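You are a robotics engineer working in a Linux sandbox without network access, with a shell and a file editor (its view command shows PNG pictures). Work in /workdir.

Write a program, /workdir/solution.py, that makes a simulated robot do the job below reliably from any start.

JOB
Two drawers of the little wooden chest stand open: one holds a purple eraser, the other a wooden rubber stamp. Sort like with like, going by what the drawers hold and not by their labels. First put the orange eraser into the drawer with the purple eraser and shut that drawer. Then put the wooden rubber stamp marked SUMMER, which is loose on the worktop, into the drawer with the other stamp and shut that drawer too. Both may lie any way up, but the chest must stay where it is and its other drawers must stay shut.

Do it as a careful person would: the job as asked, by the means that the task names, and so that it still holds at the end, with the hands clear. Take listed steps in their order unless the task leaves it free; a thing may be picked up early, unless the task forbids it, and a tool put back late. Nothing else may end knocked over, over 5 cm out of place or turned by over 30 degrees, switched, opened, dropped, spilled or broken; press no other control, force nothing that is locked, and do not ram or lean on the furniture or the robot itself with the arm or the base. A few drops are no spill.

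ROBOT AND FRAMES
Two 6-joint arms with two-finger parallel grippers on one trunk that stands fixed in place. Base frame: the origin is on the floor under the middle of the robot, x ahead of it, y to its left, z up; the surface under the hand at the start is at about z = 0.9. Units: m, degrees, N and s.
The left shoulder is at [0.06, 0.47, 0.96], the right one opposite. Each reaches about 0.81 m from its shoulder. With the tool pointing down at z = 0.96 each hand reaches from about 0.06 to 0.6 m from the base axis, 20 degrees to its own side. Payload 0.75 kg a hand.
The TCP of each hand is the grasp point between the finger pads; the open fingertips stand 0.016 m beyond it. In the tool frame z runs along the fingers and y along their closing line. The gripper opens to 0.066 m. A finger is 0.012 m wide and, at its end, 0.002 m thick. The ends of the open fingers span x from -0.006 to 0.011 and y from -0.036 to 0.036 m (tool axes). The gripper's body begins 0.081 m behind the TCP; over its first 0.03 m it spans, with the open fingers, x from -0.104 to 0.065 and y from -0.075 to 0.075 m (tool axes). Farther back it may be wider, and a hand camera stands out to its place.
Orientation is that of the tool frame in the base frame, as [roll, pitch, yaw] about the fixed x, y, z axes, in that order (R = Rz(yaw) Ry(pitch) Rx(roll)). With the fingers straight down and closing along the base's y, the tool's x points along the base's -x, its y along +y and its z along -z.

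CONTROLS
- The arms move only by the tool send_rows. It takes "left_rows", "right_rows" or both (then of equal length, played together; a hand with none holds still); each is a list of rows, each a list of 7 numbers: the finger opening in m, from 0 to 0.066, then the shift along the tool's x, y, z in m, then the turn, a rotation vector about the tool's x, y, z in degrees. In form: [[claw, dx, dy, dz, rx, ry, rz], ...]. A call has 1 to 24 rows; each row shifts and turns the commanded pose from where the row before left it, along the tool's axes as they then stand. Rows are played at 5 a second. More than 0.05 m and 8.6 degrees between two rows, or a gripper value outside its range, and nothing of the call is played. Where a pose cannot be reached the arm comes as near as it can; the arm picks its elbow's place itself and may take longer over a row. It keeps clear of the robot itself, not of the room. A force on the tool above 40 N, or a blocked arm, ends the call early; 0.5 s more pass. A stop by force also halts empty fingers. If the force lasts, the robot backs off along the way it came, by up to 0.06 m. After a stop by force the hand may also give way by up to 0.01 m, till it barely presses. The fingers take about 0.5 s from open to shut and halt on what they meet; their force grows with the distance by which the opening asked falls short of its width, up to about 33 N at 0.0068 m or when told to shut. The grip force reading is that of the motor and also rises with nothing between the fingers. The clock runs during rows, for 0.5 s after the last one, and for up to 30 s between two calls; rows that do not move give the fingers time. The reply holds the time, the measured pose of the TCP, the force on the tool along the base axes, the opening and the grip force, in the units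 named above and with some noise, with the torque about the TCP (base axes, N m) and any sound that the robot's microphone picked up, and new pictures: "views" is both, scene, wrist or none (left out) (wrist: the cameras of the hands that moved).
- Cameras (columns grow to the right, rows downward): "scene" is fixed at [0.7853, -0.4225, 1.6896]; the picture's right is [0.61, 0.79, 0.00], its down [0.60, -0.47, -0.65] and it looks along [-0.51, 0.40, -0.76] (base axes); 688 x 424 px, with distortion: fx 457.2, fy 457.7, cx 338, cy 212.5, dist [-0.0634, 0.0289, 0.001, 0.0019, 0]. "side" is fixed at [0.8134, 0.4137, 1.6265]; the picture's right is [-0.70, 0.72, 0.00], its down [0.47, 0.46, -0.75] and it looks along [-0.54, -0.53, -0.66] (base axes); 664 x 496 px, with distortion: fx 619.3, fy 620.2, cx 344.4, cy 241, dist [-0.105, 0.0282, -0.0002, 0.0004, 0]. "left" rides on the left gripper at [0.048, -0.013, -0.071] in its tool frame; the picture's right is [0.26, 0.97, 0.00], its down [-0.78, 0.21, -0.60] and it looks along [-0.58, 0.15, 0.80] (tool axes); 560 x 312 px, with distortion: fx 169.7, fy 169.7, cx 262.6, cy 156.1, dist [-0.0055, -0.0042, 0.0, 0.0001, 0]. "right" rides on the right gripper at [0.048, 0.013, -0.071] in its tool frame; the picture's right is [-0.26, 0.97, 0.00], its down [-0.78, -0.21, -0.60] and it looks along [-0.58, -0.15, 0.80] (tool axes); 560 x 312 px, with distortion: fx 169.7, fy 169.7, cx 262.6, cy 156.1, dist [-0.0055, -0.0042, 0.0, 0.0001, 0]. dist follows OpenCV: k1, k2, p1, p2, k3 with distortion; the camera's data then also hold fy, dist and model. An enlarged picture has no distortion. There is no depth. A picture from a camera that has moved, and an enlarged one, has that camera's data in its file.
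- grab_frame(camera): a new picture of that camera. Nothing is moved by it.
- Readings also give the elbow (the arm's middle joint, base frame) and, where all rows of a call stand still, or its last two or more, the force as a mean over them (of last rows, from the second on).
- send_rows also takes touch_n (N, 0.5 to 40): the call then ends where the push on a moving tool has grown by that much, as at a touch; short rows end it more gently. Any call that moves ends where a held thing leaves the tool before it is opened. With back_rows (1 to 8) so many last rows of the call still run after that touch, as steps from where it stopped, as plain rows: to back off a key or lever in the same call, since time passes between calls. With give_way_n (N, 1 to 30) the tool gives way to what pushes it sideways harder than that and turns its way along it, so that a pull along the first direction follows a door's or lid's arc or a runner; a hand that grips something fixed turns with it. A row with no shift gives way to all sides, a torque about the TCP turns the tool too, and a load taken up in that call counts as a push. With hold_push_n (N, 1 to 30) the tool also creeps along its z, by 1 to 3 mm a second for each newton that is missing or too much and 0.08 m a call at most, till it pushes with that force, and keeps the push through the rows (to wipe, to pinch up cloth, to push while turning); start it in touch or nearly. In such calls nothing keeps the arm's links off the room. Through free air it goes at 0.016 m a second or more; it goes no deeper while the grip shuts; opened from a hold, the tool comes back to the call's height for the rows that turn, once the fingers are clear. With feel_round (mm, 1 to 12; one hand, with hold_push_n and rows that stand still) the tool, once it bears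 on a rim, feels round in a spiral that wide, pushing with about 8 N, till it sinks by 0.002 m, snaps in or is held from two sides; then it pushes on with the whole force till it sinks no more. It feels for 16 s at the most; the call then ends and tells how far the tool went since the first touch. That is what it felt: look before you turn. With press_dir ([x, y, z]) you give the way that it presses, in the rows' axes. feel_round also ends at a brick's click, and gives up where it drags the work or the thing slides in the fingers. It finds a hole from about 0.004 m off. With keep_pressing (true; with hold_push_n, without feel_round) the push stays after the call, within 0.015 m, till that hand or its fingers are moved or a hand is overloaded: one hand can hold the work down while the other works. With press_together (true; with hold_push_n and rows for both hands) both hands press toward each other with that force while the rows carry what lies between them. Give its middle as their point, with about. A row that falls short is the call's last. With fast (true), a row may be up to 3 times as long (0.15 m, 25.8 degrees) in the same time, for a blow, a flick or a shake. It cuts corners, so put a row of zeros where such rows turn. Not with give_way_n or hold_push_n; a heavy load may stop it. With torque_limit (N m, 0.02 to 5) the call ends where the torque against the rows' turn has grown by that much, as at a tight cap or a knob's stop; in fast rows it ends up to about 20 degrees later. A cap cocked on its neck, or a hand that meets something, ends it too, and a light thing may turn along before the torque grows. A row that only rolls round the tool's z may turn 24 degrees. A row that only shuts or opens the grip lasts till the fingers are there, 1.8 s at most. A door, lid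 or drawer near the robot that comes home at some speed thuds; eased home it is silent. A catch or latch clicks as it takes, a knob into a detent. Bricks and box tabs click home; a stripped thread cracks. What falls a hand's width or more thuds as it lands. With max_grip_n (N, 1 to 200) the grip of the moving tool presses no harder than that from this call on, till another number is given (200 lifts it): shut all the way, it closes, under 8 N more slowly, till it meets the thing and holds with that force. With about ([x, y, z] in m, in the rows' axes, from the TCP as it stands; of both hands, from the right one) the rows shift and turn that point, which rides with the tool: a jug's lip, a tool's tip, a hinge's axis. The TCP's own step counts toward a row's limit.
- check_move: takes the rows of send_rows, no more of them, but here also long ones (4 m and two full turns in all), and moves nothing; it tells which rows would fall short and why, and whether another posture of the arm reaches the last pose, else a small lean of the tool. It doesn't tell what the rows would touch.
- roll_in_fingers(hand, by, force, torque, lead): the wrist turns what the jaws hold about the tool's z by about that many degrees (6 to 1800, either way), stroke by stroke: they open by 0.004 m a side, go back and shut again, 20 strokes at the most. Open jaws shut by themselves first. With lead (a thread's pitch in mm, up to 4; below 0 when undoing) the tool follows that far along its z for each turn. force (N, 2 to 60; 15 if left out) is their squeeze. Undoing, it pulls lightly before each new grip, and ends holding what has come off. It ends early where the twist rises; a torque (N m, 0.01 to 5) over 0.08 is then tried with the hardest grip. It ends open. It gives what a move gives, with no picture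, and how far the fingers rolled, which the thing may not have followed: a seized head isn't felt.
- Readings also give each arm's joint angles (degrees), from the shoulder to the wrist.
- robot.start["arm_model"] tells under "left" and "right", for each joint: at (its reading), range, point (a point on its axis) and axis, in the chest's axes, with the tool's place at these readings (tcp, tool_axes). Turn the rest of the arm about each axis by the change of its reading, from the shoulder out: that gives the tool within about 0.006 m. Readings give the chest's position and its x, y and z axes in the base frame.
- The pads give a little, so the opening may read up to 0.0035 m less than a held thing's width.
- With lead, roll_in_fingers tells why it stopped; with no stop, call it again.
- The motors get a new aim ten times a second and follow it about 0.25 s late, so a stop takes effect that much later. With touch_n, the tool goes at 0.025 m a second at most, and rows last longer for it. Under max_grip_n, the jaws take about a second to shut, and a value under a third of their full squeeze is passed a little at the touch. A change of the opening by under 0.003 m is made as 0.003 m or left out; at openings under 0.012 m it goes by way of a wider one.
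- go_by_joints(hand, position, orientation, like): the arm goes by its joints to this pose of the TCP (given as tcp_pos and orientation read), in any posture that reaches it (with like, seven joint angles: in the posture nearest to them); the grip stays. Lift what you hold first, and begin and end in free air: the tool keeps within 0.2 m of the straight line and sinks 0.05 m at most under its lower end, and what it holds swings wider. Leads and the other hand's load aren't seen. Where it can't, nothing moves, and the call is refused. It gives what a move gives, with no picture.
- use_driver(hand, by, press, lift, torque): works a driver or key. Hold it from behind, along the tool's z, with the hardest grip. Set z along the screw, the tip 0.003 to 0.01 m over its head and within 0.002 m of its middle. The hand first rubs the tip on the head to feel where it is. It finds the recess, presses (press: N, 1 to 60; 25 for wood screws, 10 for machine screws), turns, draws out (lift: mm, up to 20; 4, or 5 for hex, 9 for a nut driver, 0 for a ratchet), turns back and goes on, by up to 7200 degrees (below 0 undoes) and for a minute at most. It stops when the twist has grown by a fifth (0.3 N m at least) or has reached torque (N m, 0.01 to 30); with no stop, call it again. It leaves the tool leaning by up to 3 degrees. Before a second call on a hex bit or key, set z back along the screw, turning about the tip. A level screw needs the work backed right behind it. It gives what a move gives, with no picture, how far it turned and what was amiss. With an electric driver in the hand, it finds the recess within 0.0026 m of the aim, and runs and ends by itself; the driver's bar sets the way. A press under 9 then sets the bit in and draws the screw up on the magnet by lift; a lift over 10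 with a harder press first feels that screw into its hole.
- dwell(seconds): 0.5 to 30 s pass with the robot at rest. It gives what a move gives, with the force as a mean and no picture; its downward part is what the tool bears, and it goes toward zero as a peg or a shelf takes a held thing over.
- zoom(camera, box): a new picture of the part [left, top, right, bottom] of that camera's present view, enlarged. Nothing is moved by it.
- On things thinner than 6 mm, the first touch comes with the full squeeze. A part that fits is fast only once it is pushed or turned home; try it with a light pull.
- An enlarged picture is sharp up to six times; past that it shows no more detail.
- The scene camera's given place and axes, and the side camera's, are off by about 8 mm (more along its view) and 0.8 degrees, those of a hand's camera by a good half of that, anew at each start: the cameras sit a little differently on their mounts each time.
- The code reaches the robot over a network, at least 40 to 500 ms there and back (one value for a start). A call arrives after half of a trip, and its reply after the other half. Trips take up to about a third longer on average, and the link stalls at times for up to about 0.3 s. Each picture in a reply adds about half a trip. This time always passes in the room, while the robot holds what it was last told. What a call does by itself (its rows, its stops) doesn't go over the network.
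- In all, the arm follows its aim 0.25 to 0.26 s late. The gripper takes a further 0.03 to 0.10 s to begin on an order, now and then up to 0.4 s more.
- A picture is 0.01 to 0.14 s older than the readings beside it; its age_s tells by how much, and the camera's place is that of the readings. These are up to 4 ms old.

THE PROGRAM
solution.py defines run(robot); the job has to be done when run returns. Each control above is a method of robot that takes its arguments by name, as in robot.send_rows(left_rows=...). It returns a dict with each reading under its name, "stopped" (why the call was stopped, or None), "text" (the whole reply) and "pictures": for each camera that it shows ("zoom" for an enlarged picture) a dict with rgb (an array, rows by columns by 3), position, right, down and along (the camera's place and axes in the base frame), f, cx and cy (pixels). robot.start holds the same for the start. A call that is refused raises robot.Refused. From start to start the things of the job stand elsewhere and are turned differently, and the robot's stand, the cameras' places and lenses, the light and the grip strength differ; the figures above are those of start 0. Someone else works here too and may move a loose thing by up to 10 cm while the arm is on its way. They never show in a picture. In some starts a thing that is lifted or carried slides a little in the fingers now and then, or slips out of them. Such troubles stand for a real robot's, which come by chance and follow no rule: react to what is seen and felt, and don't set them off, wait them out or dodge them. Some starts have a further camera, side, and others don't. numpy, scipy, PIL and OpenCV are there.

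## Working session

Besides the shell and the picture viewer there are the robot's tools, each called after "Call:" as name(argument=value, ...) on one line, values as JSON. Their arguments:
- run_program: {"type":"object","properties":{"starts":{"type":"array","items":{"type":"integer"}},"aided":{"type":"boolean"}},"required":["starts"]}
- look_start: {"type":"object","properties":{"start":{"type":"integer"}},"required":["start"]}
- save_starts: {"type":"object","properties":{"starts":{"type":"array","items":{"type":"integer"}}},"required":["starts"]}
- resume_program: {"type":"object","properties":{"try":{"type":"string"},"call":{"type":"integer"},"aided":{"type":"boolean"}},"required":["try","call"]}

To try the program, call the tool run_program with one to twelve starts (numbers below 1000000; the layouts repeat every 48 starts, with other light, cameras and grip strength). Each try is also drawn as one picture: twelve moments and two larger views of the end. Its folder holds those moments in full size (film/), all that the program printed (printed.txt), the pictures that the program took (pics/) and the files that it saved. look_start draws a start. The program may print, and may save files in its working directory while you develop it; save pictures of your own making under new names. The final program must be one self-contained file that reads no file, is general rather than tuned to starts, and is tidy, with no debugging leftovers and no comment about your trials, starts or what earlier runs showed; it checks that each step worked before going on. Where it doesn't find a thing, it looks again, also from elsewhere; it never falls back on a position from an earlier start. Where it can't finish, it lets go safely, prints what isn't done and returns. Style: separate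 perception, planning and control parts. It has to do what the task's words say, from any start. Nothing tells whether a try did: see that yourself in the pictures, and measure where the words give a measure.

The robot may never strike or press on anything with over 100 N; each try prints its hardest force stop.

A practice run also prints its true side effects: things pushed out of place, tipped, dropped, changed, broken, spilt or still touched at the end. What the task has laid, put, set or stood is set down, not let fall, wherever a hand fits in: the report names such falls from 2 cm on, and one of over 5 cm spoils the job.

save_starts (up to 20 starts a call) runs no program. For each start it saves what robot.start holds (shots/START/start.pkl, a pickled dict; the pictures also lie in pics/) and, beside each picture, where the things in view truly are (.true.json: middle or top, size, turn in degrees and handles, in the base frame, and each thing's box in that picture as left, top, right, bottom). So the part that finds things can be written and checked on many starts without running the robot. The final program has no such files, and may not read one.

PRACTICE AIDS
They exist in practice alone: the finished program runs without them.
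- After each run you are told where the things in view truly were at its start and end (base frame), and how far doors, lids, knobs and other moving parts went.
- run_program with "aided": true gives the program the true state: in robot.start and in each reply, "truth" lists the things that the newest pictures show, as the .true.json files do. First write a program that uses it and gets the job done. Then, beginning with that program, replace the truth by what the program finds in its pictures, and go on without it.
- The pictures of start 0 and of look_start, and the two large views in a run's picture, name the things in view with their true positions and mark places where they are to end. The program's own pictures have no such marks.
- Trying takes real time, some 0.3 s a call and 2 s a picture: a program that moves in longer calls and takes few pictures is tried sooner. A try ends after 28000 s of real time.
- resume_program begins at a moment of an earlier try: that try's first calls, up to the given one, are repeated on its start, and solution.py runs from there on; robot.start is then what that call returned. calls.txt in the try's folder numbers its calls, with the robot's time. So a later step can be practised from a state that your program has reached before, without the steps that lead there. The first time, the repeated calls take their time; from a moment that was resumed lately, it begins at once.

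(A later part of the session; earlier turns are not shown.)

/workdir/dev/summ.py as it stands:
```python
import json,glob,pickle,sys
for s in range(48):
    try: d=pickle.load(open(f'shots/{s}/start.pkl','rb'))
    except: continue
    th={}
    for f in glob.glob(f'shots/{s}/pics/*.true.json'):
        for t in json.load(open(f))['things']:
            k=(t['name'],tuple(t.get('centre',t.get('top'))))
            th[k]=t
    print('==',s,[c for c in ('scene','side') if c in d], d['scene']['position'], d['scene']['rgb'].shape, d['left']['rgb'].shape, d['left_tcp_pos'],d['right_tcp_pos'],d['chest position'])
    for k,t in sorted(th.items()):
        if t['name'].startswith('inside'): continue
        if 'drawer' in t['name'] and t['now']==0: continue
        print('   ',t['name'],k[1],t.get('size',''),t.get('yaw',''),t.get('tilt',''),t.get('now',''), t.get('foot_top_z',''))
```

```bash
cd /workdir && sed -i "s/d\['scene'\]/d['pictures']['scene']/g; s/d\['left'\]/d['pictures']['left']/g; s/if c in d\]/if c in d['pictures']]/" dev/summ.py && python3 dev/summ.py
```

```text
== 0 ['scene', 'side'] [ 0.7853 -0.4225  1.6896] (424, 688, 3) (312, 560, 3) [0.2662, 0.1176, 1.1841] [0.2671, -0.1144, 1.1841] [-0.0001, 0.0001, 0.96]
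    eraser (0.448, -0.297, 0.906) [0.062, 0.022, 0.012] -9.0 0  [0.9, 0.912]
    eraser (0.54, -0.028, 0.964) [0.062, 0.022, 0.012] -90.0 0  [0.958, 0.969]
    foam square (0.558, 0.306, 0.901) [0.012, 0.012, 0.002] -90.0 0  [0.9, 0.903]
    gems drawer (0.518, 0.05, 0.97)    0.075 
    school stamp (0.54, 0.05, 0.971) [0.054, 0.028, 0.026] -90.0 0  [0.958, 0.984]
    summer stamp (0.321, 0.223, 0.913) [0.054, 0.028, 0.026] 38.0 0  [0.9, 0.926]
    tags drawer (0.518, -0.029, 0.97)    0.075 
    trim chest (0.6, 0.05, 0.952) [0.24, 0.11, 0.104] -90.0 0  [0.9, 1.004]
== 1 ['scene', 'side'] [ 0.7544 -0.3372  1.6973] (424, 688, 3) (312, 560, 3) [0.3005, 0.4704, 1.1826] [0.2571, -0.1342, 1.1847] [0.0, 0.0, 0.9601]
    eraser (0.448, -0.165, 0.906) [0.062, 0.022, 0.012] -20.0 0  [0.9, 0.912]
    eraser (0.54, -0.128, 0.964) [0.062, 0.022, 0.012] -90.0 0  [0.958, 0.969]
    foam square (0.533, 0.268, 0.901) [0.012, 0.012, 0.002] -90.0 0  [0.9, 0.903]
    foam square (0.533, 0.281, 0.901) [0.012, 0.012, 0.002] -90.0 0  [0.9, 0.903]
    foam square (0.533, 0.293, 0.901) [0.012, 0.012, 0.002] -90.0 0  [0.9, 0.903]
    foam square (0.533, 0.306, 0.901) [0.012, 0.012, 0.002] -90.0 0  [0.9, 0.903]
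    foam square (0.545, 0.281, 0.901) [0.012, 0.012, 0.002] -90.0 0  [0.9, 0.903]
    foam square (0.545, 0.293, 0.901) [0.012, 0.012, 0.002] -90.0 0  [0.9, 0.903]
    foam square (0.545, 0.306, 0.901) [0.012, 0.012, 0.002] -90.0 0  [0.9, 0.903]
    foam square (0.558, 0.306, 0.901) [0.012, 0.012, 0.002] -90.0 0  [0.9, 0.903]
    gems drawer (0.518, -0.05, 0.97)    0.075 
    school stamp (0.54, -0.05, 0.971) [0.054, 0.028, 0.026] -90.0 0  [0.958, 0.984]
    summer stamp (0.406, 0.243, 0.913) [0.054, 0.028, 0.026] 16.0 0  [0.9, 0.926]
    tags drawer (0.518, -0.129, 0.97)    0.075 
== 2 ['scene', 'side'] [ 0.7149 -0.4505  1.6352] (424, 688, 3) (312, 560, 3) [0.2653, 0.1168, 1.1843] [0.2584, -0.1319, 1.185] [0.0, 0.0001, 0.9601]
    eraser (0.389, -0.231, 0.906) [0.062, 0.022, 0.012] -40.0 0  [0.9, 0.912]
    eraser (0.54, -0.078, 0.964) [0.062, 0.022, 0.012] -90.0 0  [0.958, 0.969]
    foam square (0.545, 0.281, 0.901) [0.012, 0.012, 0.002] -90.0 0  [0.9, 0.903]
    foam square (0.545, 0.294, 0.901) [0.012, 0.012, 0.002] -90.0 0  [0.9, 0.903]
    foam square (0.558, 0.257, 0.901) [0.012, 0.012, 0.002] -90.0 0  [0.9, 0.903]
    foam square (0.558, 0.269, 0.901) [0.012, 0.012, 0.002] -90.0 0  [0.9, 0.903]
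    foam square (0.57, 0.244, 0.901) [0.012, 0.012, 0.002] -90.0 0  [0.9, 0.903]
    gems drawer (0.518, 0.0, 0.97)    0.075 
    school stamp (0.54, 0.0, 0.971) [0.054, 0.028, 0.026] -90.0 0  [0.958, 0.984]
    summer stamp (0.349, 0.214, 0.913) [0.054, 0.028, 0.026] -122.0 0  [0.9, 0.926]
    tags drawer (0.518, -0.079, 0.97)    0.075 
    trim chest (0.6, 0.0, 0.952) [0.24, 0.11, 0.104] -90.0 0  [0.9, 1.004]
== 3 ['scene', 'side'] [ 1.003  -0.3113  1.7213] (424, 688, 3) (312, 560, 3) [0.3068, 0.179, 1.185] [0.301, -0.4703, 1.1583] [0.0001, -0.0, 0.9598]
    eraser (0.461, -0.113, 0.906) [0.062, 0.022, 0.012] 129.0 0  [0.9, 0.912]
    eraser (0.59, 0.022, 0.964) [0.062, 0.022, 0.012] -90.0 0  [0.958, 0.969]
    foam square (0.608, 0.357, 0.901) [0.012, 0.012, 0.002] -90.0 0  [0.9, 0.903]
    gems drawer (0.568, 0.1, 0.97)    0.075 
    school stamp (0.59, 0.1, 0.971) [0.054, 0.028, 0.026] -90.0 0  [0.958, 0.984]
    summer stamp (0.462, 0.293, 0.913) [0.054, 0.028, 0.026] -14.0 0  [0.9, 0.926]
    tags drawer (0.568, 0.021, 0.97)    0.075 
    trim chest (0.65, 0.1, 0.952) [0.24, 0.11, 0.104] -90.0 0  [0.9, 1.004]
== 4 ['scene', 'side'] [ 0.884  -0.3828  1.621 ] (424, 688, 3) (312, 560, 3) [0.3008, 0.4698, 1.1581] [0.269, -0.1092, 1.184] [0.0, 0.0, 0.96]
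    eraser (0.381, -0.256, 0.906) [0.062, 0.022, 0.012] -101.0 0  [0.9, 0.912]
    eraser (0.54, -0.028, 0.964) [0.062, 0.022, 0.012] -90.0 0  [0.958, 0.969]
    foam square (0.533, 0.368, 0.901) [0.012, 0.012, 0.002] -90.0 0  [0.9, 0.903]
    foam square (0.533, 0.381, 0.901) [0.012, 0.012, 0.002] -90.0 0  [0.9, 0.903]
    foam square (0.533, 0.393, 0.901) [0.012, 0.012, 0.002] -90.0 0  [0.9, 0.903]
    foam square (0.533, 0.406, 0.901) [0.012, 0.012, 0.002] -90.0 0  [0.9, 0.903]
    foam square (0.545, 0.368, 0.901) [0.012, 0.012, 0.002] -90.0 0  [0.9, 0.903]
    foam square (0.545, 0.381, 0.901) [0.012, 0.012, 0.002] -90.0 0  [0.9, 0.903]
    foam square (0.545, 0.393, 0.901) [0.012, 0.012, 0.002] -90.0 0  [0.9, 0.903]
    foam square (0.545, 0.406, 0.901) [0.012, 0.012, 0.002] -90.0 0  [0.9, 0.903]
    foam square (0.558, 0.406, 0.901) [0.012, 0.012, 0.002] -90.0 0  [0.9, 0.903]
    gems drawer (0.518, 0.05, 0.97)    0.075 
    summer stamp (0.483, 0.164, 0.913) [0.054, 0.028, 0.026] -55.0 0  [0.9, 0.926]
    tags drawer (0.518, -0.029, 0.97)    0.075 
== 5 ['scene', 'side'] [0.1448 0.62   1.7834] (424, 688, 3) (312, 560, 3) [0.3007, 0.4699, 1.1578] [0.2929, -0.199, 1.1858] [0.0001, 0.0001, 0.9602]
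    eraser (0.522, -0.294, 0.906) [0.062, 0.022, 0.012] 50.0 0  [0.9, 0.912]
    eraser (0.54, -0.128, 0.964) [0.062, 0.022, 0.012] -90.0 0  [0.958, 0.969]
    foam square (0.533, 0.268, 0.901) [0.012, 0.012, 0.002] -90.0 0  [0.9, 0.903]
    foam square (0.533, 0.281, 0.901) [0.012, 0.012, 0.002] -90.0 0  [0.9, 0.903]
    foam square (0.533, 0.293, 0.901) [0.012, 0.012, 0.002] -90.0 0  [0.9, 0.903]
    foam square (0.533, 0.306, 0.901) [0.012, 0.012, 0.002] -90.0 0  [0.9, 0.903]
    foam square (0.545, 0.281, 0.901) [0.012, 0.012, 0.002] -90.0 0  [0.9, 0.903]
    foam square (0.545, 0.293, 0.901) [0.012, 0.012, 0.002] -90.0 0  [0.9, 0.903]
    foam square (0.545, 0.306, 0.901) [0.012, 0.012, 0.002] -90.0 0  [0.9, 0.903]
    foam square (0.558, 0.306, 0.901) [0.012, 0.012, 0.002] -90.0 0  [0.9, 0.903]
    gems drawer (0.518, -0.05, 0.97)    0.075 
    school stamp (0.54, -0.05, 0.971) [0.054, 0.028, 0.026] -90.0 0  [0.958, 0.984]
    summer stamp (0.47, 0.028, 0.913) [0.054, 0.028, 0.026] 167.0 0  [0.9, 0.926]
    tags drawer (0.518, -0.129, 0.97)    0.075 
== 6 ['scene', 'side'] [ 0.706  -0.4583  1.6353] (424, 688, 3) (312, 560, 3) [0.3007, 0.4703, 1.1795] [0.2538, -0.1407, 1.1846] [0.0002, 0.0001, 0.9599]
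    eraser (0.405, -0.201, 0.906) [0.062, 0.022, 0.012] 151.0 0  [0.9, 0.912]
    eraser (0.54, -0.128, 0.964) [0.062, 0.022, 0.012] -90.0 0  [0.958, 0.969]
    foam square (0.533, 0.268, 0.901) [0.012, 0.012, 0.002] -90.0 0  [0.9, 0.903]
    foam square (0.533, 0.281, 0.901) [0.012, 0.012, 0.002] -90.0 0  [0.9, 0.903]
    foam square (0.533, 0.293, 0.901) [0.012, 0.012, 0.002] -90.0 0  [0.9, 0.903]
    foam square (0.533, 0.306, 0.901) [0.012, 0.012, 0.002] -90.0 0  [0.9, 0.903]
    foam square (0.545, 0.281, 0.901) [0.012, 0.012, 0.002] -90.0 0  [0.9, 0.903]
    foam square (0.545, 0.293, 0.901) [0.012, 0.012, 0.002] -90.0 0  [0.9, 0.903]
    foam square (0.545, 0.306, 0.901) [0.012, 0.012, 0.002] -90.0 0  [0.9, 0.903]
    foam square (0.558, 0.306, 0.901) [0.012, 0.012, 0.002] -90.0 0  [0.9, 0.903]
    gems drawer (0.518, -0.05, 0.97)    0.075 
    school stamp (0.54, -0.05, 0.971) [0.054, 0.028, 0.026] -90.0 0  [0.958, 0.984]
    summer stamp (0.518, 0.125, 0.913) [0.054, 0.028, 0.026] -26.0 0  [0.9, 0.926]
    tags drawer (0.518, -0.129, 0.97)    0.075 
== 7 ['scene', 'side'] [0.0213 0.6475 1.7048] (424, 688, 3) (312, 560, 3) [0.301, 0.4695, 1.158] [0.2817, -0.2136, 1.1856] [0.0001, -0.0001, 0.9601]
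    eraser (0.447, -0.313, 0.906) [0.062, 0.022, 0.012] -138.0 0  [0.9, 0.912]
    eraser (0.54, -0.128, 0.964) [0.062, 0.022, 0.012] -90.0 0  [0.958, 0.969]
    foam square (0.533, 0.268, 0.901) [0.012, 0.012, 0.002] -90.0 0  [0.9, 0.903]
    foam square (0.545, 0.244, 0.901) [0.012, 0.012, 0.002] -90.0 0  [0.9, 0.903]
    foam square (0.545, 0.256, 0.901) [0.012, 0.012, 0.002] -90.0 0  [0.9, 0.903]
    foam square (0.545, 0.268, 0.901) [0.012, 0.012, 0.002] -90.0 0  [0.9, 0.903]
    foam square (0.558, 0.268, 0.901) [0.012, 0.012, 0.002] -90.0 0  [0.9, 0.903]
    foam square (0.57, 0.268, 0.901) [0.012, 0.012, 0.002] -90.0 0  [0.9, 0.903]
    foam square (0.57, 0.281, 0.901) [0.012, 0.012, 0.002] -90.0 0  [0.9, 0.903]
    foam square (0.582, 0.281, 0.901) [0.012, 0.012, 0.002] -90.0 0  [0.9, 0.903]
    gems drawer (0.518, -0.05, 0.97)    0.075 
    school stamp (0.54, -0.05, 0.971) [0.054, 0.028, 0.026] -90.0 0  [0.958, 0.984]
    summer stamp (0.474, 0.022, 0.913) [0.054, 0.028, 0.026] -64.0 0  [0.9, 0.926]
    tags drawer (0.518, -0.129, 0.97)    0.075 
== 8 ['scene', 'side'] [ 0.7583 -0.5548  1.7442] (424, 688, 3) (312, 560, 3) [0.2649, 0.1196, 1.1849] [0.3008, -0.4705, 1.1584] [-0.0001, 0.0, 0.9599]
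    eraser (0.499, -0.109, 0.906) [0.062, 0.022, 0.012] 102.0 0  [0.9, 0.912]
    eraser (0.54, -0.028, 0.964) [0.062, 0.022, 0.012] -90.0 0  [0.958, 0.969]
    gems drawer (0.518, 0.05, 0.97)    0.075 
    school stamp (0.54, 0.05, 0.971) [0.054, 0.028, 0.026] -90.0 0  [0.958, 0.984]
    summer stamp (0.362, 0.173, 0.913) [0.054, 0.028, 0.026] 165.0 0  [0.9, 0.926]
    tags drawer (0.518, -0.029, 0.97)    0.075 
    trim chest (0.6, 0.05, 0.952) [0.24, 0.11, 0.104] -90.0 0  [0.9, 1.004]
== 9 ['scene', 'side'] [ 0.8036 -0.4234  1.6022] (424, 688, 3) (312, 560, 3) [0.3005, 0.4697, 1.1581] [0.2549, -0.1374, 1.1847] [-0.0001, -0.0001, 0.9601]
    eraser (0.425, -0.196, 0.906) [0.062, 0.022, 0.012] -156.0 0  [0.9, 0.912]
    eraser (0.54, -0.128, 0.964) [0.062, 0.022, 0.012] -90.0 0  [0.958, 0.969]
    foam square (0.533, 0.268, 0.901) [0.012, 0.012, 0.002] -90.0 0  [0.9, 0.903]
    foam square (0.533, 0.281, 0.901) [0.012, 0.012, 0.002] -90.0 0  [0.9, 0.903]
    foam square (0.533, 0.293, 0.901) [0.012, 0.012, 0.002] -90.0 0  [0.9, 0.903]
    foam square (0.533, 0.306, 0.901) [0.012, 0.012, 0.002] -90.0 0  [0.9, 0.903]
    foam square (0.545, 0.281, 0.901) [0.012, 0.012, 0.002] -90.0 0  [0.9, 0.903]
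    foam square (0.545, 0.293, 0.901) [0.012, 0.012, 0.002] -90.0 0  [0.9, 0.903]
    foam square (0.545, 0.306, 0.901) [0.012, 0.012, 0.002] -90.0 0  [0.9, 0.903]
    foam square (0.558, 0.306, 0.901) [0.012, 0.012, 0.002] -90.0 0  [0.9, 0.903]
    gems drawer (0.518, -0.05, 0.97)    0.075 
    school stamp (0.54, -0.05, 0.971) [0.054, 0.028, 0.026] -90.0 0  [0.958, 0.984]
    summer stamp (0.369, 0.149, 0.913) [0.054, 0.028, 0.026] 72.0 0  [0.9, 0.926]
    tags drawer (0.518, -0.129, 0.97)    0.075 
== 10 ['scene', 'side'] [ 0.756  -0.4702  1.5333] (424, 688, 3) (312, 560, 3) [0.3007, 0.4696, 1.1837] [0.2977, -0.1926, 1.1852] [-0.0001, -0.0, 0.96]
    eraser (0.416, -0.158, 0.906) [0.062, 0.022, 0.012] -45.0 0  [0.9, 0.912]
    eraser (0.54, -0.128, 0.964) [0.062, 0.022, 0.012] -90.0 0  [0.958, 0.969]
    foam square (0.533, 0.268, 0.901) [0.012, 0.012, 0.002] -90.0 0  [0.9, 0.903]
    foam square (0.533, 0.281, 0.901) [0.012, 0.012, 0.002] -90.0 0  [0.9, 0.903]
    foam square (0.533, 0.293, 0.901) [0.012, 0.012, 0.002] -90.0 0  [0.9, 0.903]
    foam square (0.533, 0.306, 0.901) [0.012, 0.012, 0.002] -90.0 0  [0.9, 0.903]
    foam square (0.545, 0.293, 0.901) [0.012, 0.012, 0.002] -90.0 0  [0.9, 0.903]
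    foam square (0.545, 0.306, 0.901) [0.012, 0.012, 0.002] -90.0 0  [0.9, 0.903]
    foam square (0.558, 0.306, 0.901) [0.012, 0.012, 0.002] -90.0 0  [0.9, 0.903]
    gems drawer (0.518, -0.05, 0.97)    0.075 
    school stamp (0.54, -0.05, 0.971) [0.054, 0.028, 0.026] -90.0 0  [0.958, 0.984]
    summer stamp (0.435, 0.213, 0.913) [0.054, 0.028, 0.026] 143.0 0  [0.9, 0.926]
    tags drawer (0.518, -0.129, 0.97)    0.075 
    trim chest (0.6, -0.05, 0.952) [0.24, 0.11, 0.104] -90.0 0  [0.9, 1.004]
== 11 ['scene', 'side'] [0.8662 0.1092 1.7453] (424, 688, 3) (312, 560, 3) [0.306, 0.1799, 1.1847] [0.3007, -0.4701, 1.1582] [0.0, -0.0001, 0.96]
    eraser (0.355, -0.09, 0.906) [0.062, 0.022, 0.012] 140.0 0  [0.9, 0.912]
    eraser (0.54, -0.028, 0.964) [0.062, 0.022, 0.012] -90.0 0  [0.958, 0.969]
    foam square (0.545, 0.331, 0.901) [0.012, 0.012, 0.002] -90.0 0  [0.9, 0.903]
    foam square (0.545, 0.344, 0.901) [0.012, 0.012, 0.002] -90.0 0  [0.9, 0.903]
    foam square (0.558, 0.307, 0.901) [0.012, 0.012, 0.002] -90.0 0  [0.9, 0.903]
    foam square (0.558, 0.319, 0.901) [0.012, 0.012, 0.002] -90.0 0  [0.9, 0.903]
    foam square (0.57, 0.294, 0.901) [0.012, 0.012, 0.002] -90.0 0  [0.9, 0.903]
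    gems drawer (0.518, 0.05, 0.97)    0.075 
    school stamp (0.54, 0.05, 0.971) [0.054, 0.028, 0.026] -90.0 0  [0.958, 0.984]
    summer stamp (0.373, 0.226, 0.913) [0.054, 0.028, 0.026] 43.0 0  [0.9, 0.926]
    tags drawer (0.518, -0.029, 0.97)    0.075 
    trim chest (0.6, 0.05, 0.952) [0.24, 0.11, 0.104] -90.0 0  [0.9, 1.004]
== 12 ['scene', 'side'] [ 0.8833 -0.0599  1.632 ] (424, 688, 3) (312, 560, 3) [0.2608, 0.1271, 1.1848] [0.2686, -0.1109, 1.1843] [0.0, -0.0002, 0.9599]
    eraser (0.433, -0.124, 0.906) [0.062, 0.022, 0.012] -110.0 0  [0.9, 0.912]
    eraser (0.54, -0.078, 0.964) [0.062, 0.022, 0.012] -90.0 0  [0.958, 0.969]
    foam square (0.545, 0.281, 0.901) [0.012, 0.012, 0.002] -90.0 0  [0.9, 0.903]
    foam square (0.558, 0.257, 0.901) [0.012, 0.012, 0.002] -90.0 0  [0.9, 0.903]
    foam square (0.558, 0.269, 0.901) [0.012, 0.012, 0.002] -90.0 0  [0.9, 0.903]
    gems drawer (0.518, 0.0, 0.97)    0.075 
    school stamp (0.54, 0.0, 0.971) [0.054, 0.028, 0.026] -90.0 0  [0.958, 0.984]
    summer stamp (0.47, 0.189, 0.913) [0.054, 0.028, 0.026] 104.0 0  [0.9, 0.926]
    tags drawer (0.518, -0.079, 0.97)    0.075 
    trim chest (0.6, 0.0, 0.952) [0.24, 0.11, 0.104] -90.0 0  [0.9, 1.004]
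== 13 ['scene', 'side'] [ 0.8715 -0.7377  1.8297] (424, 688, 3) (312, 560, 3) [0.3006, 0.4697, 1.1827] [0.2914, -0.2023, 1.1851] [-0.0002, -0.0, 0.9599]
    eraser (0.344, -0.252, 0.906) [0.062, 0.022, 0.012] 96.0 0  [0.9, 0.912]
    eraser (0.54, -0.128, 0.964) [0.062, 0.022, 0.012] -90.0 0  [0.958, 0.969]
    foam square (0.533, 0.268, 0.901) [0.012, 0.012, 0.002] -90.0 0  [0.9, 0.903]
    foam square (0.533, 0.281, 0.901) [0.012, 0.012, 0.002] -90.0 0  [0.9, 0.903]
    foam square (0.545, 0.244, 0.901) [0.012, 0.012, 0.002] -90.0 0  [0.9, 0.903]
    foam square (0.545, 0.256, 0.901) [0.012, 0.012, 0.002] -90.0 0  [0.9, 0.903]
    foam square (0.545, 0.268, 0.901) [0.012, 0.012, 0.002] -90.0 0  [0.9, 0.903]
    foam square (0.558, 0.256, 0.901) [0.012, 0.012, 0.002] -90.0 0  [0.9, 0.903]
    foam square (0.558, 0.268, 0.901) [0.012, 0.012, 0.002] -90.0 0  [0.9, 0.903]
    gems drawer (0.518, -0.05, 0.97)    0.075 
    school stamp (0.54, -0.05, 0.971) [0.054, 0.028, 0.026] -90.0 0  [0.958, 0.984]
    summer stamp (0.405, 0.153, 0.913) [0.054, 0.028, 0.026] 139.0 0  [0.9, 0.926]
    tags drawer (0.518, -0.129, 0.97)    0.075 
    trim chest (0.6, -0.05, 0.952) [0.24, 0.11, 0.104] -90.0 0  [0.9, 1.004]
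== 14 ['scene', 'side'] [ 0.9291 -0.2678  1.7701] (424, 688, 3) (312, 560, 3) [0.301, 0.1886, 1.1846] [0.3005, -0.4699, 1.1585] [0.0, -0.0001, 0.96]
< truncated lines 185-278 >
...0.331, 0.901) [0.012, 0.012, 0.002] -90.0 0  [0.9, 0.903]
    foam square liner (0.57, 0.35, 0.9) [0.134, 0.097, 0.0] -90.0 0  [0.9, 0.9]
    gems drawer (0.518, 0.05, 0.97)    0.075 
    school stamp (0.54, 0.05, 0.971) [0.054, 0.028, 0.026] -90.0 0  [0.958, 0.984]
    summer stamp (0.323, 0.233, 0.913) [0.054, 0.028, 0.026] -117.0 0  [0.9, 0.926]
    tags drawer (0.518, -0.029, 0.97)    0.075 
== 22 ['scene', 'side'] [ 1.0073 -0.147   1.5983] (424, 688, 3) (312, 560, 3) [0.3001, 0.47, 1.1581] [0.2576, -0.1328, 1.1843] [0.0001, -0.0, 0.9601]
    eraser (0.414, -0.197, 0.906) [0.062, 0.022, 0.012] -14.0 0  [0.9, 0.912]
    eraser (0.54, -0.128, 0.964) [0.062, 0.022, 0.012] -90.0 0  [0.958, 0.969]
    foam square (0.533, 0.268, 0.901) [0.012, 0.012, 0.002] -90.0 0  [0.9, 0.903]
    foam square (0.533, 0.281, 0.901) [0.012, 0.012, 0.002] -90.0 0  [0.9, 0.903]
    foam square (0.533, 0.293, 0.901) [0.012, 0.012, 0.002] -90.0 0  [0.9, 0.903]
    foam square (0.533, 0.306, 0.901) [0.012, 0.012, 0.002] -90.0 0  [0.9, 0.903]
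    foam square (0.545, 0.281, 0.901) [0.012, 0.012, 0.002] -90.0 0  [0.9, 0.903]
    foam square (0.545, 0.293, 0.901) [0.012, 0.012, 0.002] -90.0 0  [0.9, 0.903]
    foam square (0.545, 0.306, 0.901) [0.012, 0.012, 0.002] -90.0 0  [0.9, 0.903]
    foam square (0.558, 0.306, 0.901) [0.012, 0.012, 0.002] -90.0 0  [0.9, 0.903]
    gems drawer (0.518, -0.05, 0.97)    0.075 
    school stamp (0.54, -0.05, 0.971) [0.054, 0.028, 0.026] -90.0 0  [0.958, 0.984]
    summer stamp (0.312, 0.156, 0.913) [0.054, 0.028, 0.026] -1.0 0  [0.9, 0.926]
    tags drawer (0.518, -0.129, 0.97)    0.075 
== 23 ['scene', 'side'] [ 0.8521 -0.5128  1.6239] (424, 688, 3) (312, 560, 3) [0.3003, 0.4694, 1.1581] [0.2815, -0.2159, 1.1851] [-0.0001, 0.0001, 0.9599]
    eraser (0.426, -0.326, 0.906) [0.062, 0.022, 0.012] -165.0 0  [0.9, 0.912]
    eraser (0.54, -0.128, 0.964) [0.062, 0.022, 0.012] -90.0 0  [0.958, 0.969]
    foam square (0.533, 0.268, 0.901) [0.012, 0.012, 0.002] -90.0 0  [0.9, 0.903]
    foam square (0.533, 0.281, 0.901) [0.012, 0.012, 0.002] -90.0 0  [0.9, 0.903]
    foam square (0.533, 0.293, 0.901) [0.012, 0.012, 0.002] -90.0 0  [0.9, 0.903]
    foam square (0.533, 0.306, 0.901) [0.012, 0.012, 0.002] -90.0 0  [0.9, 0.903]
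    foam square (0.545, 0.281, 0.901) [0.012, 0.012, 0.002] -90.0 0  [0.9, 0.903]
    foam square (0.545, 0.293, 0.901) [0.012, 0.012, 0.002] -90.0 0  [0.9, 0.903]
    foam square (0.545, 0.306, 0.901) [0.012, 0.012, 0.002] -90.0 0  [0.9, 0.903]
    foam square (0.558, 0.306, 0.901) [0.012, 0.012, 0.002] -90.0 0  [0.9, 0.903]
    gems drawer (0.518, -0.05, 0.97)    0.075 
    school stamp (0.54, -0.05, 0.971) [0.054, 0.028, 0.026] -90.0 0  [0.958, 0.984]
    summer stamp (0.399, 0.227, 0.913) [0.054, 0.028, 0.026] 153.0 0  [0.9, 0.926]
    tags drawer (0.518, -0.129, 0.97)    0.075 
== 24 ['scene', 'side'] [0.7831 0.5176 2.1364] (424, 688, 3) (312, 560, 3) [0.2774, 0.2205, 1.1852] [0.3008, -0.47, 1.1583] [0.0001, 0.0001, 0.9601]
    eraser (0.354, -0.082, 0.906) [0.062, 0.022, 0.012] -20.0 0  [0.9, 0.912]
    eraser (0.54, 0.072, 0.964) [0.062, 0.022, 0.012] -90.0 0  [0.958, 0.969]
    foam square (0.545, 0.431, 0.901) [0.012, 0.012, 0.002] -90.0 0  [0.9, 0.903]
    foam square (0.558, 0.407, 0.901) [0.012, 0.012, 0.002] -90.0 0  [0.9, 0.903]
    foam square (0.558, 0.419, 0.901) [0.012, 0.012, 0.002] -90.0 0  [0.9, 0.903]
    foam square (0.57, 0.394, 0.901) [0.012, 0.012, 0.002] -90.0 0  [0.9, 0.903]
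    foam square (0.57, 0.407, 0.901) [0.012, 0.012, 0.002] -90.0 0  [0.9, 0.903]
    gems drawer (0.518, 0.15, 0.97)    0.075 
    school stamp (0.54, 0.15, 0.971) [0.054, 0.028, 0.026] -90.0 0  [0.958, 0.984]
    summer stamp (0.524, 0.305, 0.913) [0.054, 0.028, 0.026] 160.0 0  [0.9, 0.926]
    tags drawer (0.518, 0.071, 0.97)    0.075 
    trim chest (0.6, 0.15, 0.952) [0.24, 0.11, 0.104] -90.0 0  [0.9, 1.004]
== 25 ['scene', 'side'] [-0.2982 -0.8057  1.8679] (424, 688, 3) (312, 560, 3) [0.2688, 0.1096, 1.1843] [0.3008, -0.4702, 1.1579] [-0.0003, -0.0, 0.9601]
    eraser (0.361, -0.135, 0.906) [0.062, 0.022, 0.012] 87.0 0  [0.9, 0.912]
    eraser (0.54, -0.028, 0.964) [0.062, 0.022, 0.012] -90.0 0  [0.958, 0.969]
    foam square (0.558, 0.307, 0.901) [0.012, 0.012, 0.002] -90.0 0  [0.9, 0.903]
    gems drawer (0.518, 0.05, 0.97)    0.075 
    school stamp (0.54, 0.05, 0.971) [0.054, 0.028, 0.026] -90.0 0  [0.958, 0.984]
    summer stamp (0.472, 0.197, 0.913) [0.054, 0.028, 0.026] -137.0 0  [0.9, 0.926]
    tags drawer (0.518, -0.029, 0.97)    0.075 
    trim chest (0.6, 0.05, 0.952) [0.24, 0.11, 0.104] -90.0 0  [0.9, 1.004]
== 26 ['scene', 'side'] [0.5123 0.5717 1.8571] (424, 688, 3) (312, 560, 3) [0.3007, 0.4701, 1.1826] [0.2846, -0.211, 1.1853] [0.0002, 0.0001, 0.9601]
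    eraser (0.42, -0.376, 0.906) [0.062, 0.022, 0.012] -2.0 0  [0.9, 0.912]
    eraser (0.54, -0.128, 0.964) [0.062, 0.022, 0.012] -90.0 0  [0.958, 0.969]
    foam square (0.533, 0.268, 0.901) [0.012, 0.012, 0.002] -90.0 0  [0.9, 0.903]
    foam square (0.533, 0.281, 0.901) [0.012, 0.012, 0.002] -90.0 0  [0.9, 0.903]
    foam square (0.533, 0.293, 0.901) [0.012, 0.012, 0.002] -90.0 0  [0.9, 0.903]
    foam square (0.533, 0.306, 0.901) [0.012, 0.012, 0.002] -90.0 0  [0.9, 0.903]
    foam square (0.545, 0.281, 0.901) [0.012, 0.012, 0.002] -90.0 0  [0.9, 0.903]
    foam square (0.545, 0.293, 0.901) [0.012, 0.012, 0.002] -90.0 0  [0.9, 0.903]
    foam square (0.545, 0.306, 0.901) [0.012, 0.012, 0.002] -90.0 0  [0.9, 0.903]
    foam square (0.558, 0.306, 0.901) [0.012, 0.012, 0.002] -90.0 0  [0.9, 0.903]
    gems drawer (0.518, -0.05, 0.97)    0.075 
    school stamp (0.54, -0.05, 0.971) [0.054, 0.028, 0.026] -90.0 0  [0.958, 0.984]
    summer stamp (0.491, 0.175, 0.913) [0.054, 0.028, 0.026] -33.0 0  [0.9, 0.926]
    tags drawer (0.518, -0.129, 0.97)    0.075 
== 27 ['scene', 'side'] [ 0.8212 -0.4535  1.8066] (424, 688, 3) (312, 560, 3) [0.3004, 0.4707, 1.1576] [0.3003, -0.4698, 1.1582] [-0.0, -0.0, 0.9602]
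    eraser (0.49, -0.286, 0.906) [0.062, 0.022, 0.012] -80.0 0  [0.9, 0.912]
    foam square (0.533, 0.369, 0.901) [0.012, 0.012, 0.002] -90.0 0  [0.9, 0.903]
    foam square (0.558, 0.307, 0.901) [0.012, 0.012, 0.002] -90.0 0  [0.9, 0.903]
    foam square (0.558, 0.319, 0.901) [0.012, 0.012, 0.002] -90.0 0  [0.9, 0.903]
    foam square (0.558, 0.331, 0.901) [0.012, 0.012, 0.002] -90.0 0  [0.9, 0.903]
    foam square (0.558, 0.344, 0.901) [0.012, 0.012, 0.002] -90.0 0  [0.9, 0.903]
    foam square (0.57, 0.319, 0.901) [0.012, 0.012, 0.002] -90.0 0  [0.9, 0.903]
    foam square (0.57, 0.331, 0.901) [0.012, 0.012, 0.002] -90.0 0  [0.9, 0.903]
    foam square (0.57, 0.344, 0.901) [0.012, 0.012, 0.002] -90.0 0  [0.9, 0.903]
    foam square (0.582, 0.356, 0.901) [0.012, 0.012, 0.002] -90.0 0  [0.9, 0.903]
    foam square liner (0.57, 0.35, 0.9) [0.134, 0.097, 0.0] -90.0 0  [0.9, 0.9]
    gems drawer (0.518, 0.05, 0.97)    0.075 
    summer stamp (0.481, 0.287, 0.913) [0.054, 0.028, 0.026] 108.0 0  [0.9, 0.926]
    tags drawer (0.518, -0.029, 0.97)    0.075 
== 28 ['scene', 'side'] [0.5209 0.6139 1.802 ] (424, 688, 3) (312, 560, 3) [0.3003, 0.4699, 1.1578] [0.263, -0.1239, 1.1851] [0.0, -0.0, 0.96]
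    eraser (0.382, -0.256, 0.906) [0.062, 0.022, 0.012] -32.0 0  [0.9, 0.912]
    eraser (0.59, -0.128, 0.964) [0.062, 0.022, 0.012] -90.0 0  [0.958, 0.969]
    foam square (0.583, 0.268, 0.901) [0.012, 0.012, 0.002] -90.0 0  [0.9, 0.903]
    foam square (0.583, 0.281, 0.901) [0.012, 0.012, 0.002] -90.0 0  [0.9, 0.903]
    foam square (0.583, 0.293, 0.901) [0.012, 0.012, 0.002] -90.0 0  [0.9, 0.903]
    foam square (0.583, 0.306, 0.901) [0.012, 0.012, 0.002] -90.0 0  [0.9, 0.903]
    foam square (0.595, 0.281, 0.901) [0.012, 0.012, 0.002] -90.0 0  [0.9, 0.903]
    foam square (0.595, 0.293, 0.901) [0.012, 0.012, 0.002] -90.0 0  [0.9, 0.903]
    foam square (0.595, 0.306, 0.901) [0.012, 0.012, 0.002] -90.0 0  [0.9, 0.903]
    foam square (0.608, 0.293, 0.901) [0.012, 0.012, 0.002] -90.0 0  [0.9, 0.903]
    foam square (0.608, 0.306, 0.901) [0.012, 0.012, 0.002] -90.0 0  [0.9, 0.903]
    gems drawer (0.568, -0.05, 0.97)    0.075 
    school stamp (0.59, -0.05, 0.971) [0.054, 0.028, 0.026] -90.0 0  [0.958, 0.984]
    summer stamp (0.521, 0.222, 0.913) [0.054, 0.028, 0.026] 94.0 0  [0.9, 0.926]
    tags drawer (0.568, -0.129, 0.97)    0.075 
== 29 ['scene', 'side'] [0.8948 0.3636 1.6268] (424, 688, 3) (312, 560, 3) [0.2935, 0.1988, 1.185] [0.3003, -0.4702, 1.1587] [-0.0001, 0.0001, 0.96]
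    eraser (0.414, -0.195, 0.906) [0.062, 0.022, 0.012] -121.0 0  [0.9, 0.912]
    eraser (0.54, 0.072, 0.964) [0.062, 0.022, 0.012] -90.0 0  [0.958, 0.969]
    foam square (0.545, 0.431, 0.901) [0.012, 0.012, 0.002] -90.0 0  [0.9, 0.903]
    gems drawer (0.518, 0.15, 0.97)    0.075 
    school stamp (0.54, 0.15, 0.971) [0.054, 0.028, 0.026] -90.0 0  [0.958, 0.984]
    summer stamp (0.336, 0.256, 0.913) [0.054, 0.028, 0.026] 157.0 0  [0.9, 0.926]
    tags drawer (0.518, 0.071, 0.97)    0.075 
    trim chest (0.6, 0.15, 0.952) [0.24, 0.11, 0.104] -90.0 0  [0.9, 1.004]
== 30 ['scene', 'side'] [ 0.7494 -0.3726  1.7052] (424, 688, 3) (312, 560, 3) [0.2559, 0.137, 1.185] [0.2692, -0.1094, 1.1846] [0.0001, -0.0, 0.96]
    eraser (0.387, -0.254, 0.906) [0.062, 0.022, 0.012] -100.0 0  [0.9, 0.912]
    eraser (0.54, -0.028, 0.964) [0.062, 0.022, 0.012] -90.0 0  [0.958, 0.969]
    foam square (0.545, 0.331, 0.901) [0.012, 0.012, 0.002] -90.0 0  [0.9, 0.903]
    foam square (0.558, 0.306, 0.901) [0.012, 0.012, 0.002] -90.0 0  [0.9, 0.903]
    gems drawer (0.518, 0.05, 0.97)    0.075 
    school stamp (0.54, 0.05, 0.971) [0.054, 0.028, 0.026] -90.0 0  [0.958, 0.984]
    summer stamp (0.349, 0.289, 0.913) [0.054, 0.028, 0.026] 106.0 0  [0.9, 0.926]
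    tags drawer (0.518, -0.029, 0.97)    0.075 
    trim chest (0.6, 0.05, 0.952) [0.24, 0.11, 0.104] -90.0 0  [0.9, 1.004]
== 31 ['scene', 'side'] [ 0.679  -0.3883  1.7917] (424, 688, 3) (312, 560, 3) [0.3006, 0.47, 1.1588] [0.2759, -0.2228, 1.1851] [-0.0, 0.0, 0.9602]
    eraser (0.421, -0.274, 0.906) [0.062, 0.022, 0.012] 162.0 0  [0.9, 0.912]
    eraser (0.54, -0.128, 0.964) [0.062, 0.022, 0.012] -90.0 0  [0.958, 0.969]
    foam square (0.533, 0.268, 0.901) [0.012, 0.012, 0.002] -90.0 0  [0.9, 0.903]
    foam square (0.533, 0.281, 0.901) [0.012, 0.012, 0.002] -90.0 0  [0.9, 0.903]
    foam square (0.533, 0.293, 0.901) [0.012, 0.012, 0.002] -90.0 0  [0.9, 0.903]
    foam square (0.533, 0.306, 0.901) [0.012, 0.012, 0.002] -90.0 0  [0.9, 0.903]
    foam square (0.545, 0.268, 0.901) [0.012, 0.012, 0.002] -90.0 0  [0.9, 0.903]
    foam square (0.545, 0.281, 0.901) [0.012, 0.012, 0.002] -90.0 0  [0.9, 0.903]
    foam square (0.545, 0.293, 0.901) [0.012, 0.012, 0.002] -90.0 0  [0.9, 0.903]
    foam square (0.558, 0.293, 0.901) [0.012, 0.012, 0.002] -90.0 0  [0.9, 0.903]
    gems drawer (0.518, -0.05, 0.97)    0.075 
    school stamp (0.54, -0.05, 0.971) [0.054, 0.028, 0.026] -90.0 0  [0.958, 0.984]
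    summer stamp (0.402, 0.11, 0.913) [0.054, 0.028, 0.026] 151.0 0  [0.9, 0.926]
    tags drawer (0.518, -0.129, 0.97)    0.075 
== 32 ['scene', 'side'] [ 1.0018 -0.1379  1.6619] (424, 688, 3) (312, 560, 3) [0.2955, 0.1953, 1.1856] [0.3002, -0.4699, 1.1587] [0.0, 0.0, 0.96]
    eraser (0.318, -0.031, 0.906) [0.062, 0.022, 0.012] -38.0 0  [0.9, 0.912]
    eraser (0.54, 0.072, 0.964) [0.062, 0.022, 0.012] -90.0 0  [0.958, 0.969]
    foam square (0.545, 0.431, 0.901) [0.012, 0.012, 0.002] -90.0 0  [0.9, 0.903]
    foam square (0.558, 0.407, 0.901) [0.012, 0.012, 0.002] -90.0 0  [0.9, 0.903]
    foam square (0.558, 0.419, 0.901) [0.012, 0.012, 0.002] -90.0 0  [0.9, 0.903]
    foam square (0.57, 0.394, 0.901) [0.012, 0.012, 0.002] -90.0 0  [0.9, 0.903]
    foam square (0.57, 0.407, 0.901) [0.012, 0.012, 0.002] -90.0 0  [0.9, 0.903]
    gems drawer (0.518, 0.15, 0.97)    0.075 
    school stamp (0.54, 0.15, 0.971) [0.054, 0.028, 0.026] -90.0 0  [0.958, 0.984]
    summer stamp (0.47, 0.242, 0.913) [0.054, 0.028, 0.026] 57.0 0  [0.9, 0.926]
    tags drawer (0.518, 0.071, 0.97)    0.075 
    trim chest (0.6, 0.15, 0.952) [0.24, 0.11, 0.104] -90.0 0  [0.9, 1.004]
== 33 ['scene', 'side'] [0.3097 0.66   1.7711] (424, 688, 3) (312, 560, 3) [0.3, 0.4704, 1.1579] [0.3049, -0.181, 1.1849] [0.0, 0.0001, 0.96]
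    eraser (0.433, -0.164, 0.906) [0.062, 0.022, 0.012] 22.0 0  [0.9, 0.912]
    eraser (0.54, -0.128, 0.964) [0.062, 0.022, 0.012] -90.0 0  [0.958, 0.969]
    foam square (0.533, 0.268, 0.901) [0.012, 0.012, 0.002] -90.0 0  [0.9, 0.903]
    foam square (0.533, 0.281, 0.901) [0.012, 0.012, 0.002] -90.0 0  [0.9, 0.903]
    foam square (0.533, 0.293, 0.901) [0.012, 0.012, 0.002] -90.0 0  [0.9, 0.903]
    foam square (0.533, 0.306, 0.901) [0.012, 0.012, 0.002] -90.0 0  [0.9, 0.903]
    foam square (0.545, 0.281, 0.901) [0.012, 0.012, 0.002] -90.0 0  [0.9, 0.903]
    foam square (0.545, 0.293, 0.901) [0.012, 0.012, 0.002] -90.0 0  [0.9, 0.903]
    foam square (0.545, 0.306, 0.901) [0.012, 0.012, 0.002] -90.0 0  [0.9, 0.903]
    foam square (0.558, 0.306, 0.901) [0.012, 0.012, 0.002] -90.0 0  [0.9, 0.903]
    gems drawer (0.518, -0.05, 0.97)    0.075 
    school stamp (0.54, -0.05, 0.971) [0.054, 0.028, 0.026] -90.0 0  [0.958, 0.984]
    summer stamp (0.362, 0.126, 0.913) [0.054, 0.028, 0.026] 165.0 0  [0.9, 0.926]
    tags drawer (0.518, -0.129, 0.97)    0.075 
== 34 ['scene', 'side'] [0.4306 0.5885 1.8445] (424, 688, 3) (312, 560, 3) [0.3004, 0.4706, 1.1584] [0.2854, -0.2093, 1.1851] [-0.0002, -0.0002, 0.96]
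    eraser (0.399, -0.329, 0.906) [0.062, 0.022, 0.012] -36.0 0  [0.9, 0.912]
    eraser (0.54, -0.178, 0.964) [0.062, 0.022, 0.012] -90.0 0  [0.958, 0.969]
    foam square (0.533, 0.231, 0.901) [0.012, 0.012, 0.002] -90.0 0  [0.9, 0.903]
    foam square (0.533, 0.243, 0.901) [0.012, 0.012, 0.002] -90.0 0  [0.9, 0.903]
    foam square (0.533, 0.256, 0.901) [0.012, 0.012, 0.002] -90.0 0  [0.9, 0.903]
    foam square (0.545, 0.243, 0.901) [0.012, 0.012, 0.002] -90.0 0  [0.9, 0.903]
    foam square (0.545, 0.256, 0.901) [0.012, 0.012, 0.002] -90.0 0  [0.9, 0.903]
    gems drawer (0.518, -0.1, 0.97)    0.075 
    school stamp (0.54, -0.1, 0.971) [0.054, 0.028, 0.026] -90.0 0  [0.958, 0.984]
    summer stamp (0.485, 0.185, 0.913) [0.054, 0.028, 0.026] 96.0 0  [0.9, 0.926]
    tags drawer (0.518, -0.179, 0.97)    0.075 
    trim chest (0.6, -0.1, 0.952) [0.24, 0.11, 0.104] -90.0 0  [0.9, 1.004]
== 35 ['scene', 'side'] [ 0.9518 -0.0565  1.7193] (424, 688, 3) (312, 560, 3) [0.2667, 0.115, 1.1842] [0.3005, -0.4706, 1.158] [0.0001, -0.0001, 0.9598]
    eraser (0.437, -0.17, 0.906) [0.062, 0.022, 0.012] 53.0 0  [0.9, 0.912]
    eraser (0.59, 0.022, 0.964) [0.062, 0.022, 0.012] -90.0 0  [0.958, 0.969]
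    gems drawer (0.568, 0.1, 0.97)    0.075 
    school stamp (0.59, 0.1, 0.971) [0.054, 0.028, 0.026] -90.0 0  [0.958, 0.984]
    summer stamp (0.503, 0.154, 0.913) [0.054, 0.028, 0.026] 168.0 0  [0.9, 0.926]
    tags drawer (0.568, 0.021, 0.97)    0.075 
```

Call:
save_starts(starts=[36,37,38,39,40,41,42,43,44,45,46,47])

```text
shots/36: start.pkl, pics/000_scene.true.json, pics/000_right.true.json, pics/000_left.true.json, pics/000_side.true.json
shots/37: start.pkl, pics/000_scene.true.json, pics/000_right.true.json, pics/000_left.true.json, pics/000_side.true.json
shots/38: start.pkl, pics/000_scene.true.json, pics/000_right.true.json, pics/000_left.true.json, pics/000_side.true.json
shots/39: start.pkl, pics/000_scene.true.json, pics/000_right.true.json, pics/000_left.true.json, pics/000_side.true.json
shots/40: start.pkl, pics/000_scene.true.json, pics/000_right.true.json, pics/000_left.true.json, pics/000_side.true.json
shots/41: start.pkl, pics/000_scene.true.json, pics/000_right.true.json, pics/000_left.true.json, pics/000_side.true.json
shots/42: start.pkl, pics/000_scene.true.json, pics/000_right.true.json, pics/000_left.true.json, pics/000_side.true.json
shots/43: start.pkl, pics/000_scene.true.json, pics/000_right.true.json, pics/000_left.true.json, pics/000_side.true.json
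shots/44: start.pkl, pics/000_scene.true.json, pics/000_right.true.json, pics/000_left.true.json, pics/000_side.true.json
shots/45: start.pkl, pics/000_scene.true.json, pics/000_right.true.json, pics/000_left.true.json, pics/000_side.true.json
shots/46: start.pkl, pics/000_scene.true.json, pics/000_right.true.json, pics/000_left.true.json, pics/000_side.true.json
shots/47: start.pkl, pics/000_scene.true.json, pics/000_right.true.json, pics/000_left.true.json, pics/000_side.true.json
```

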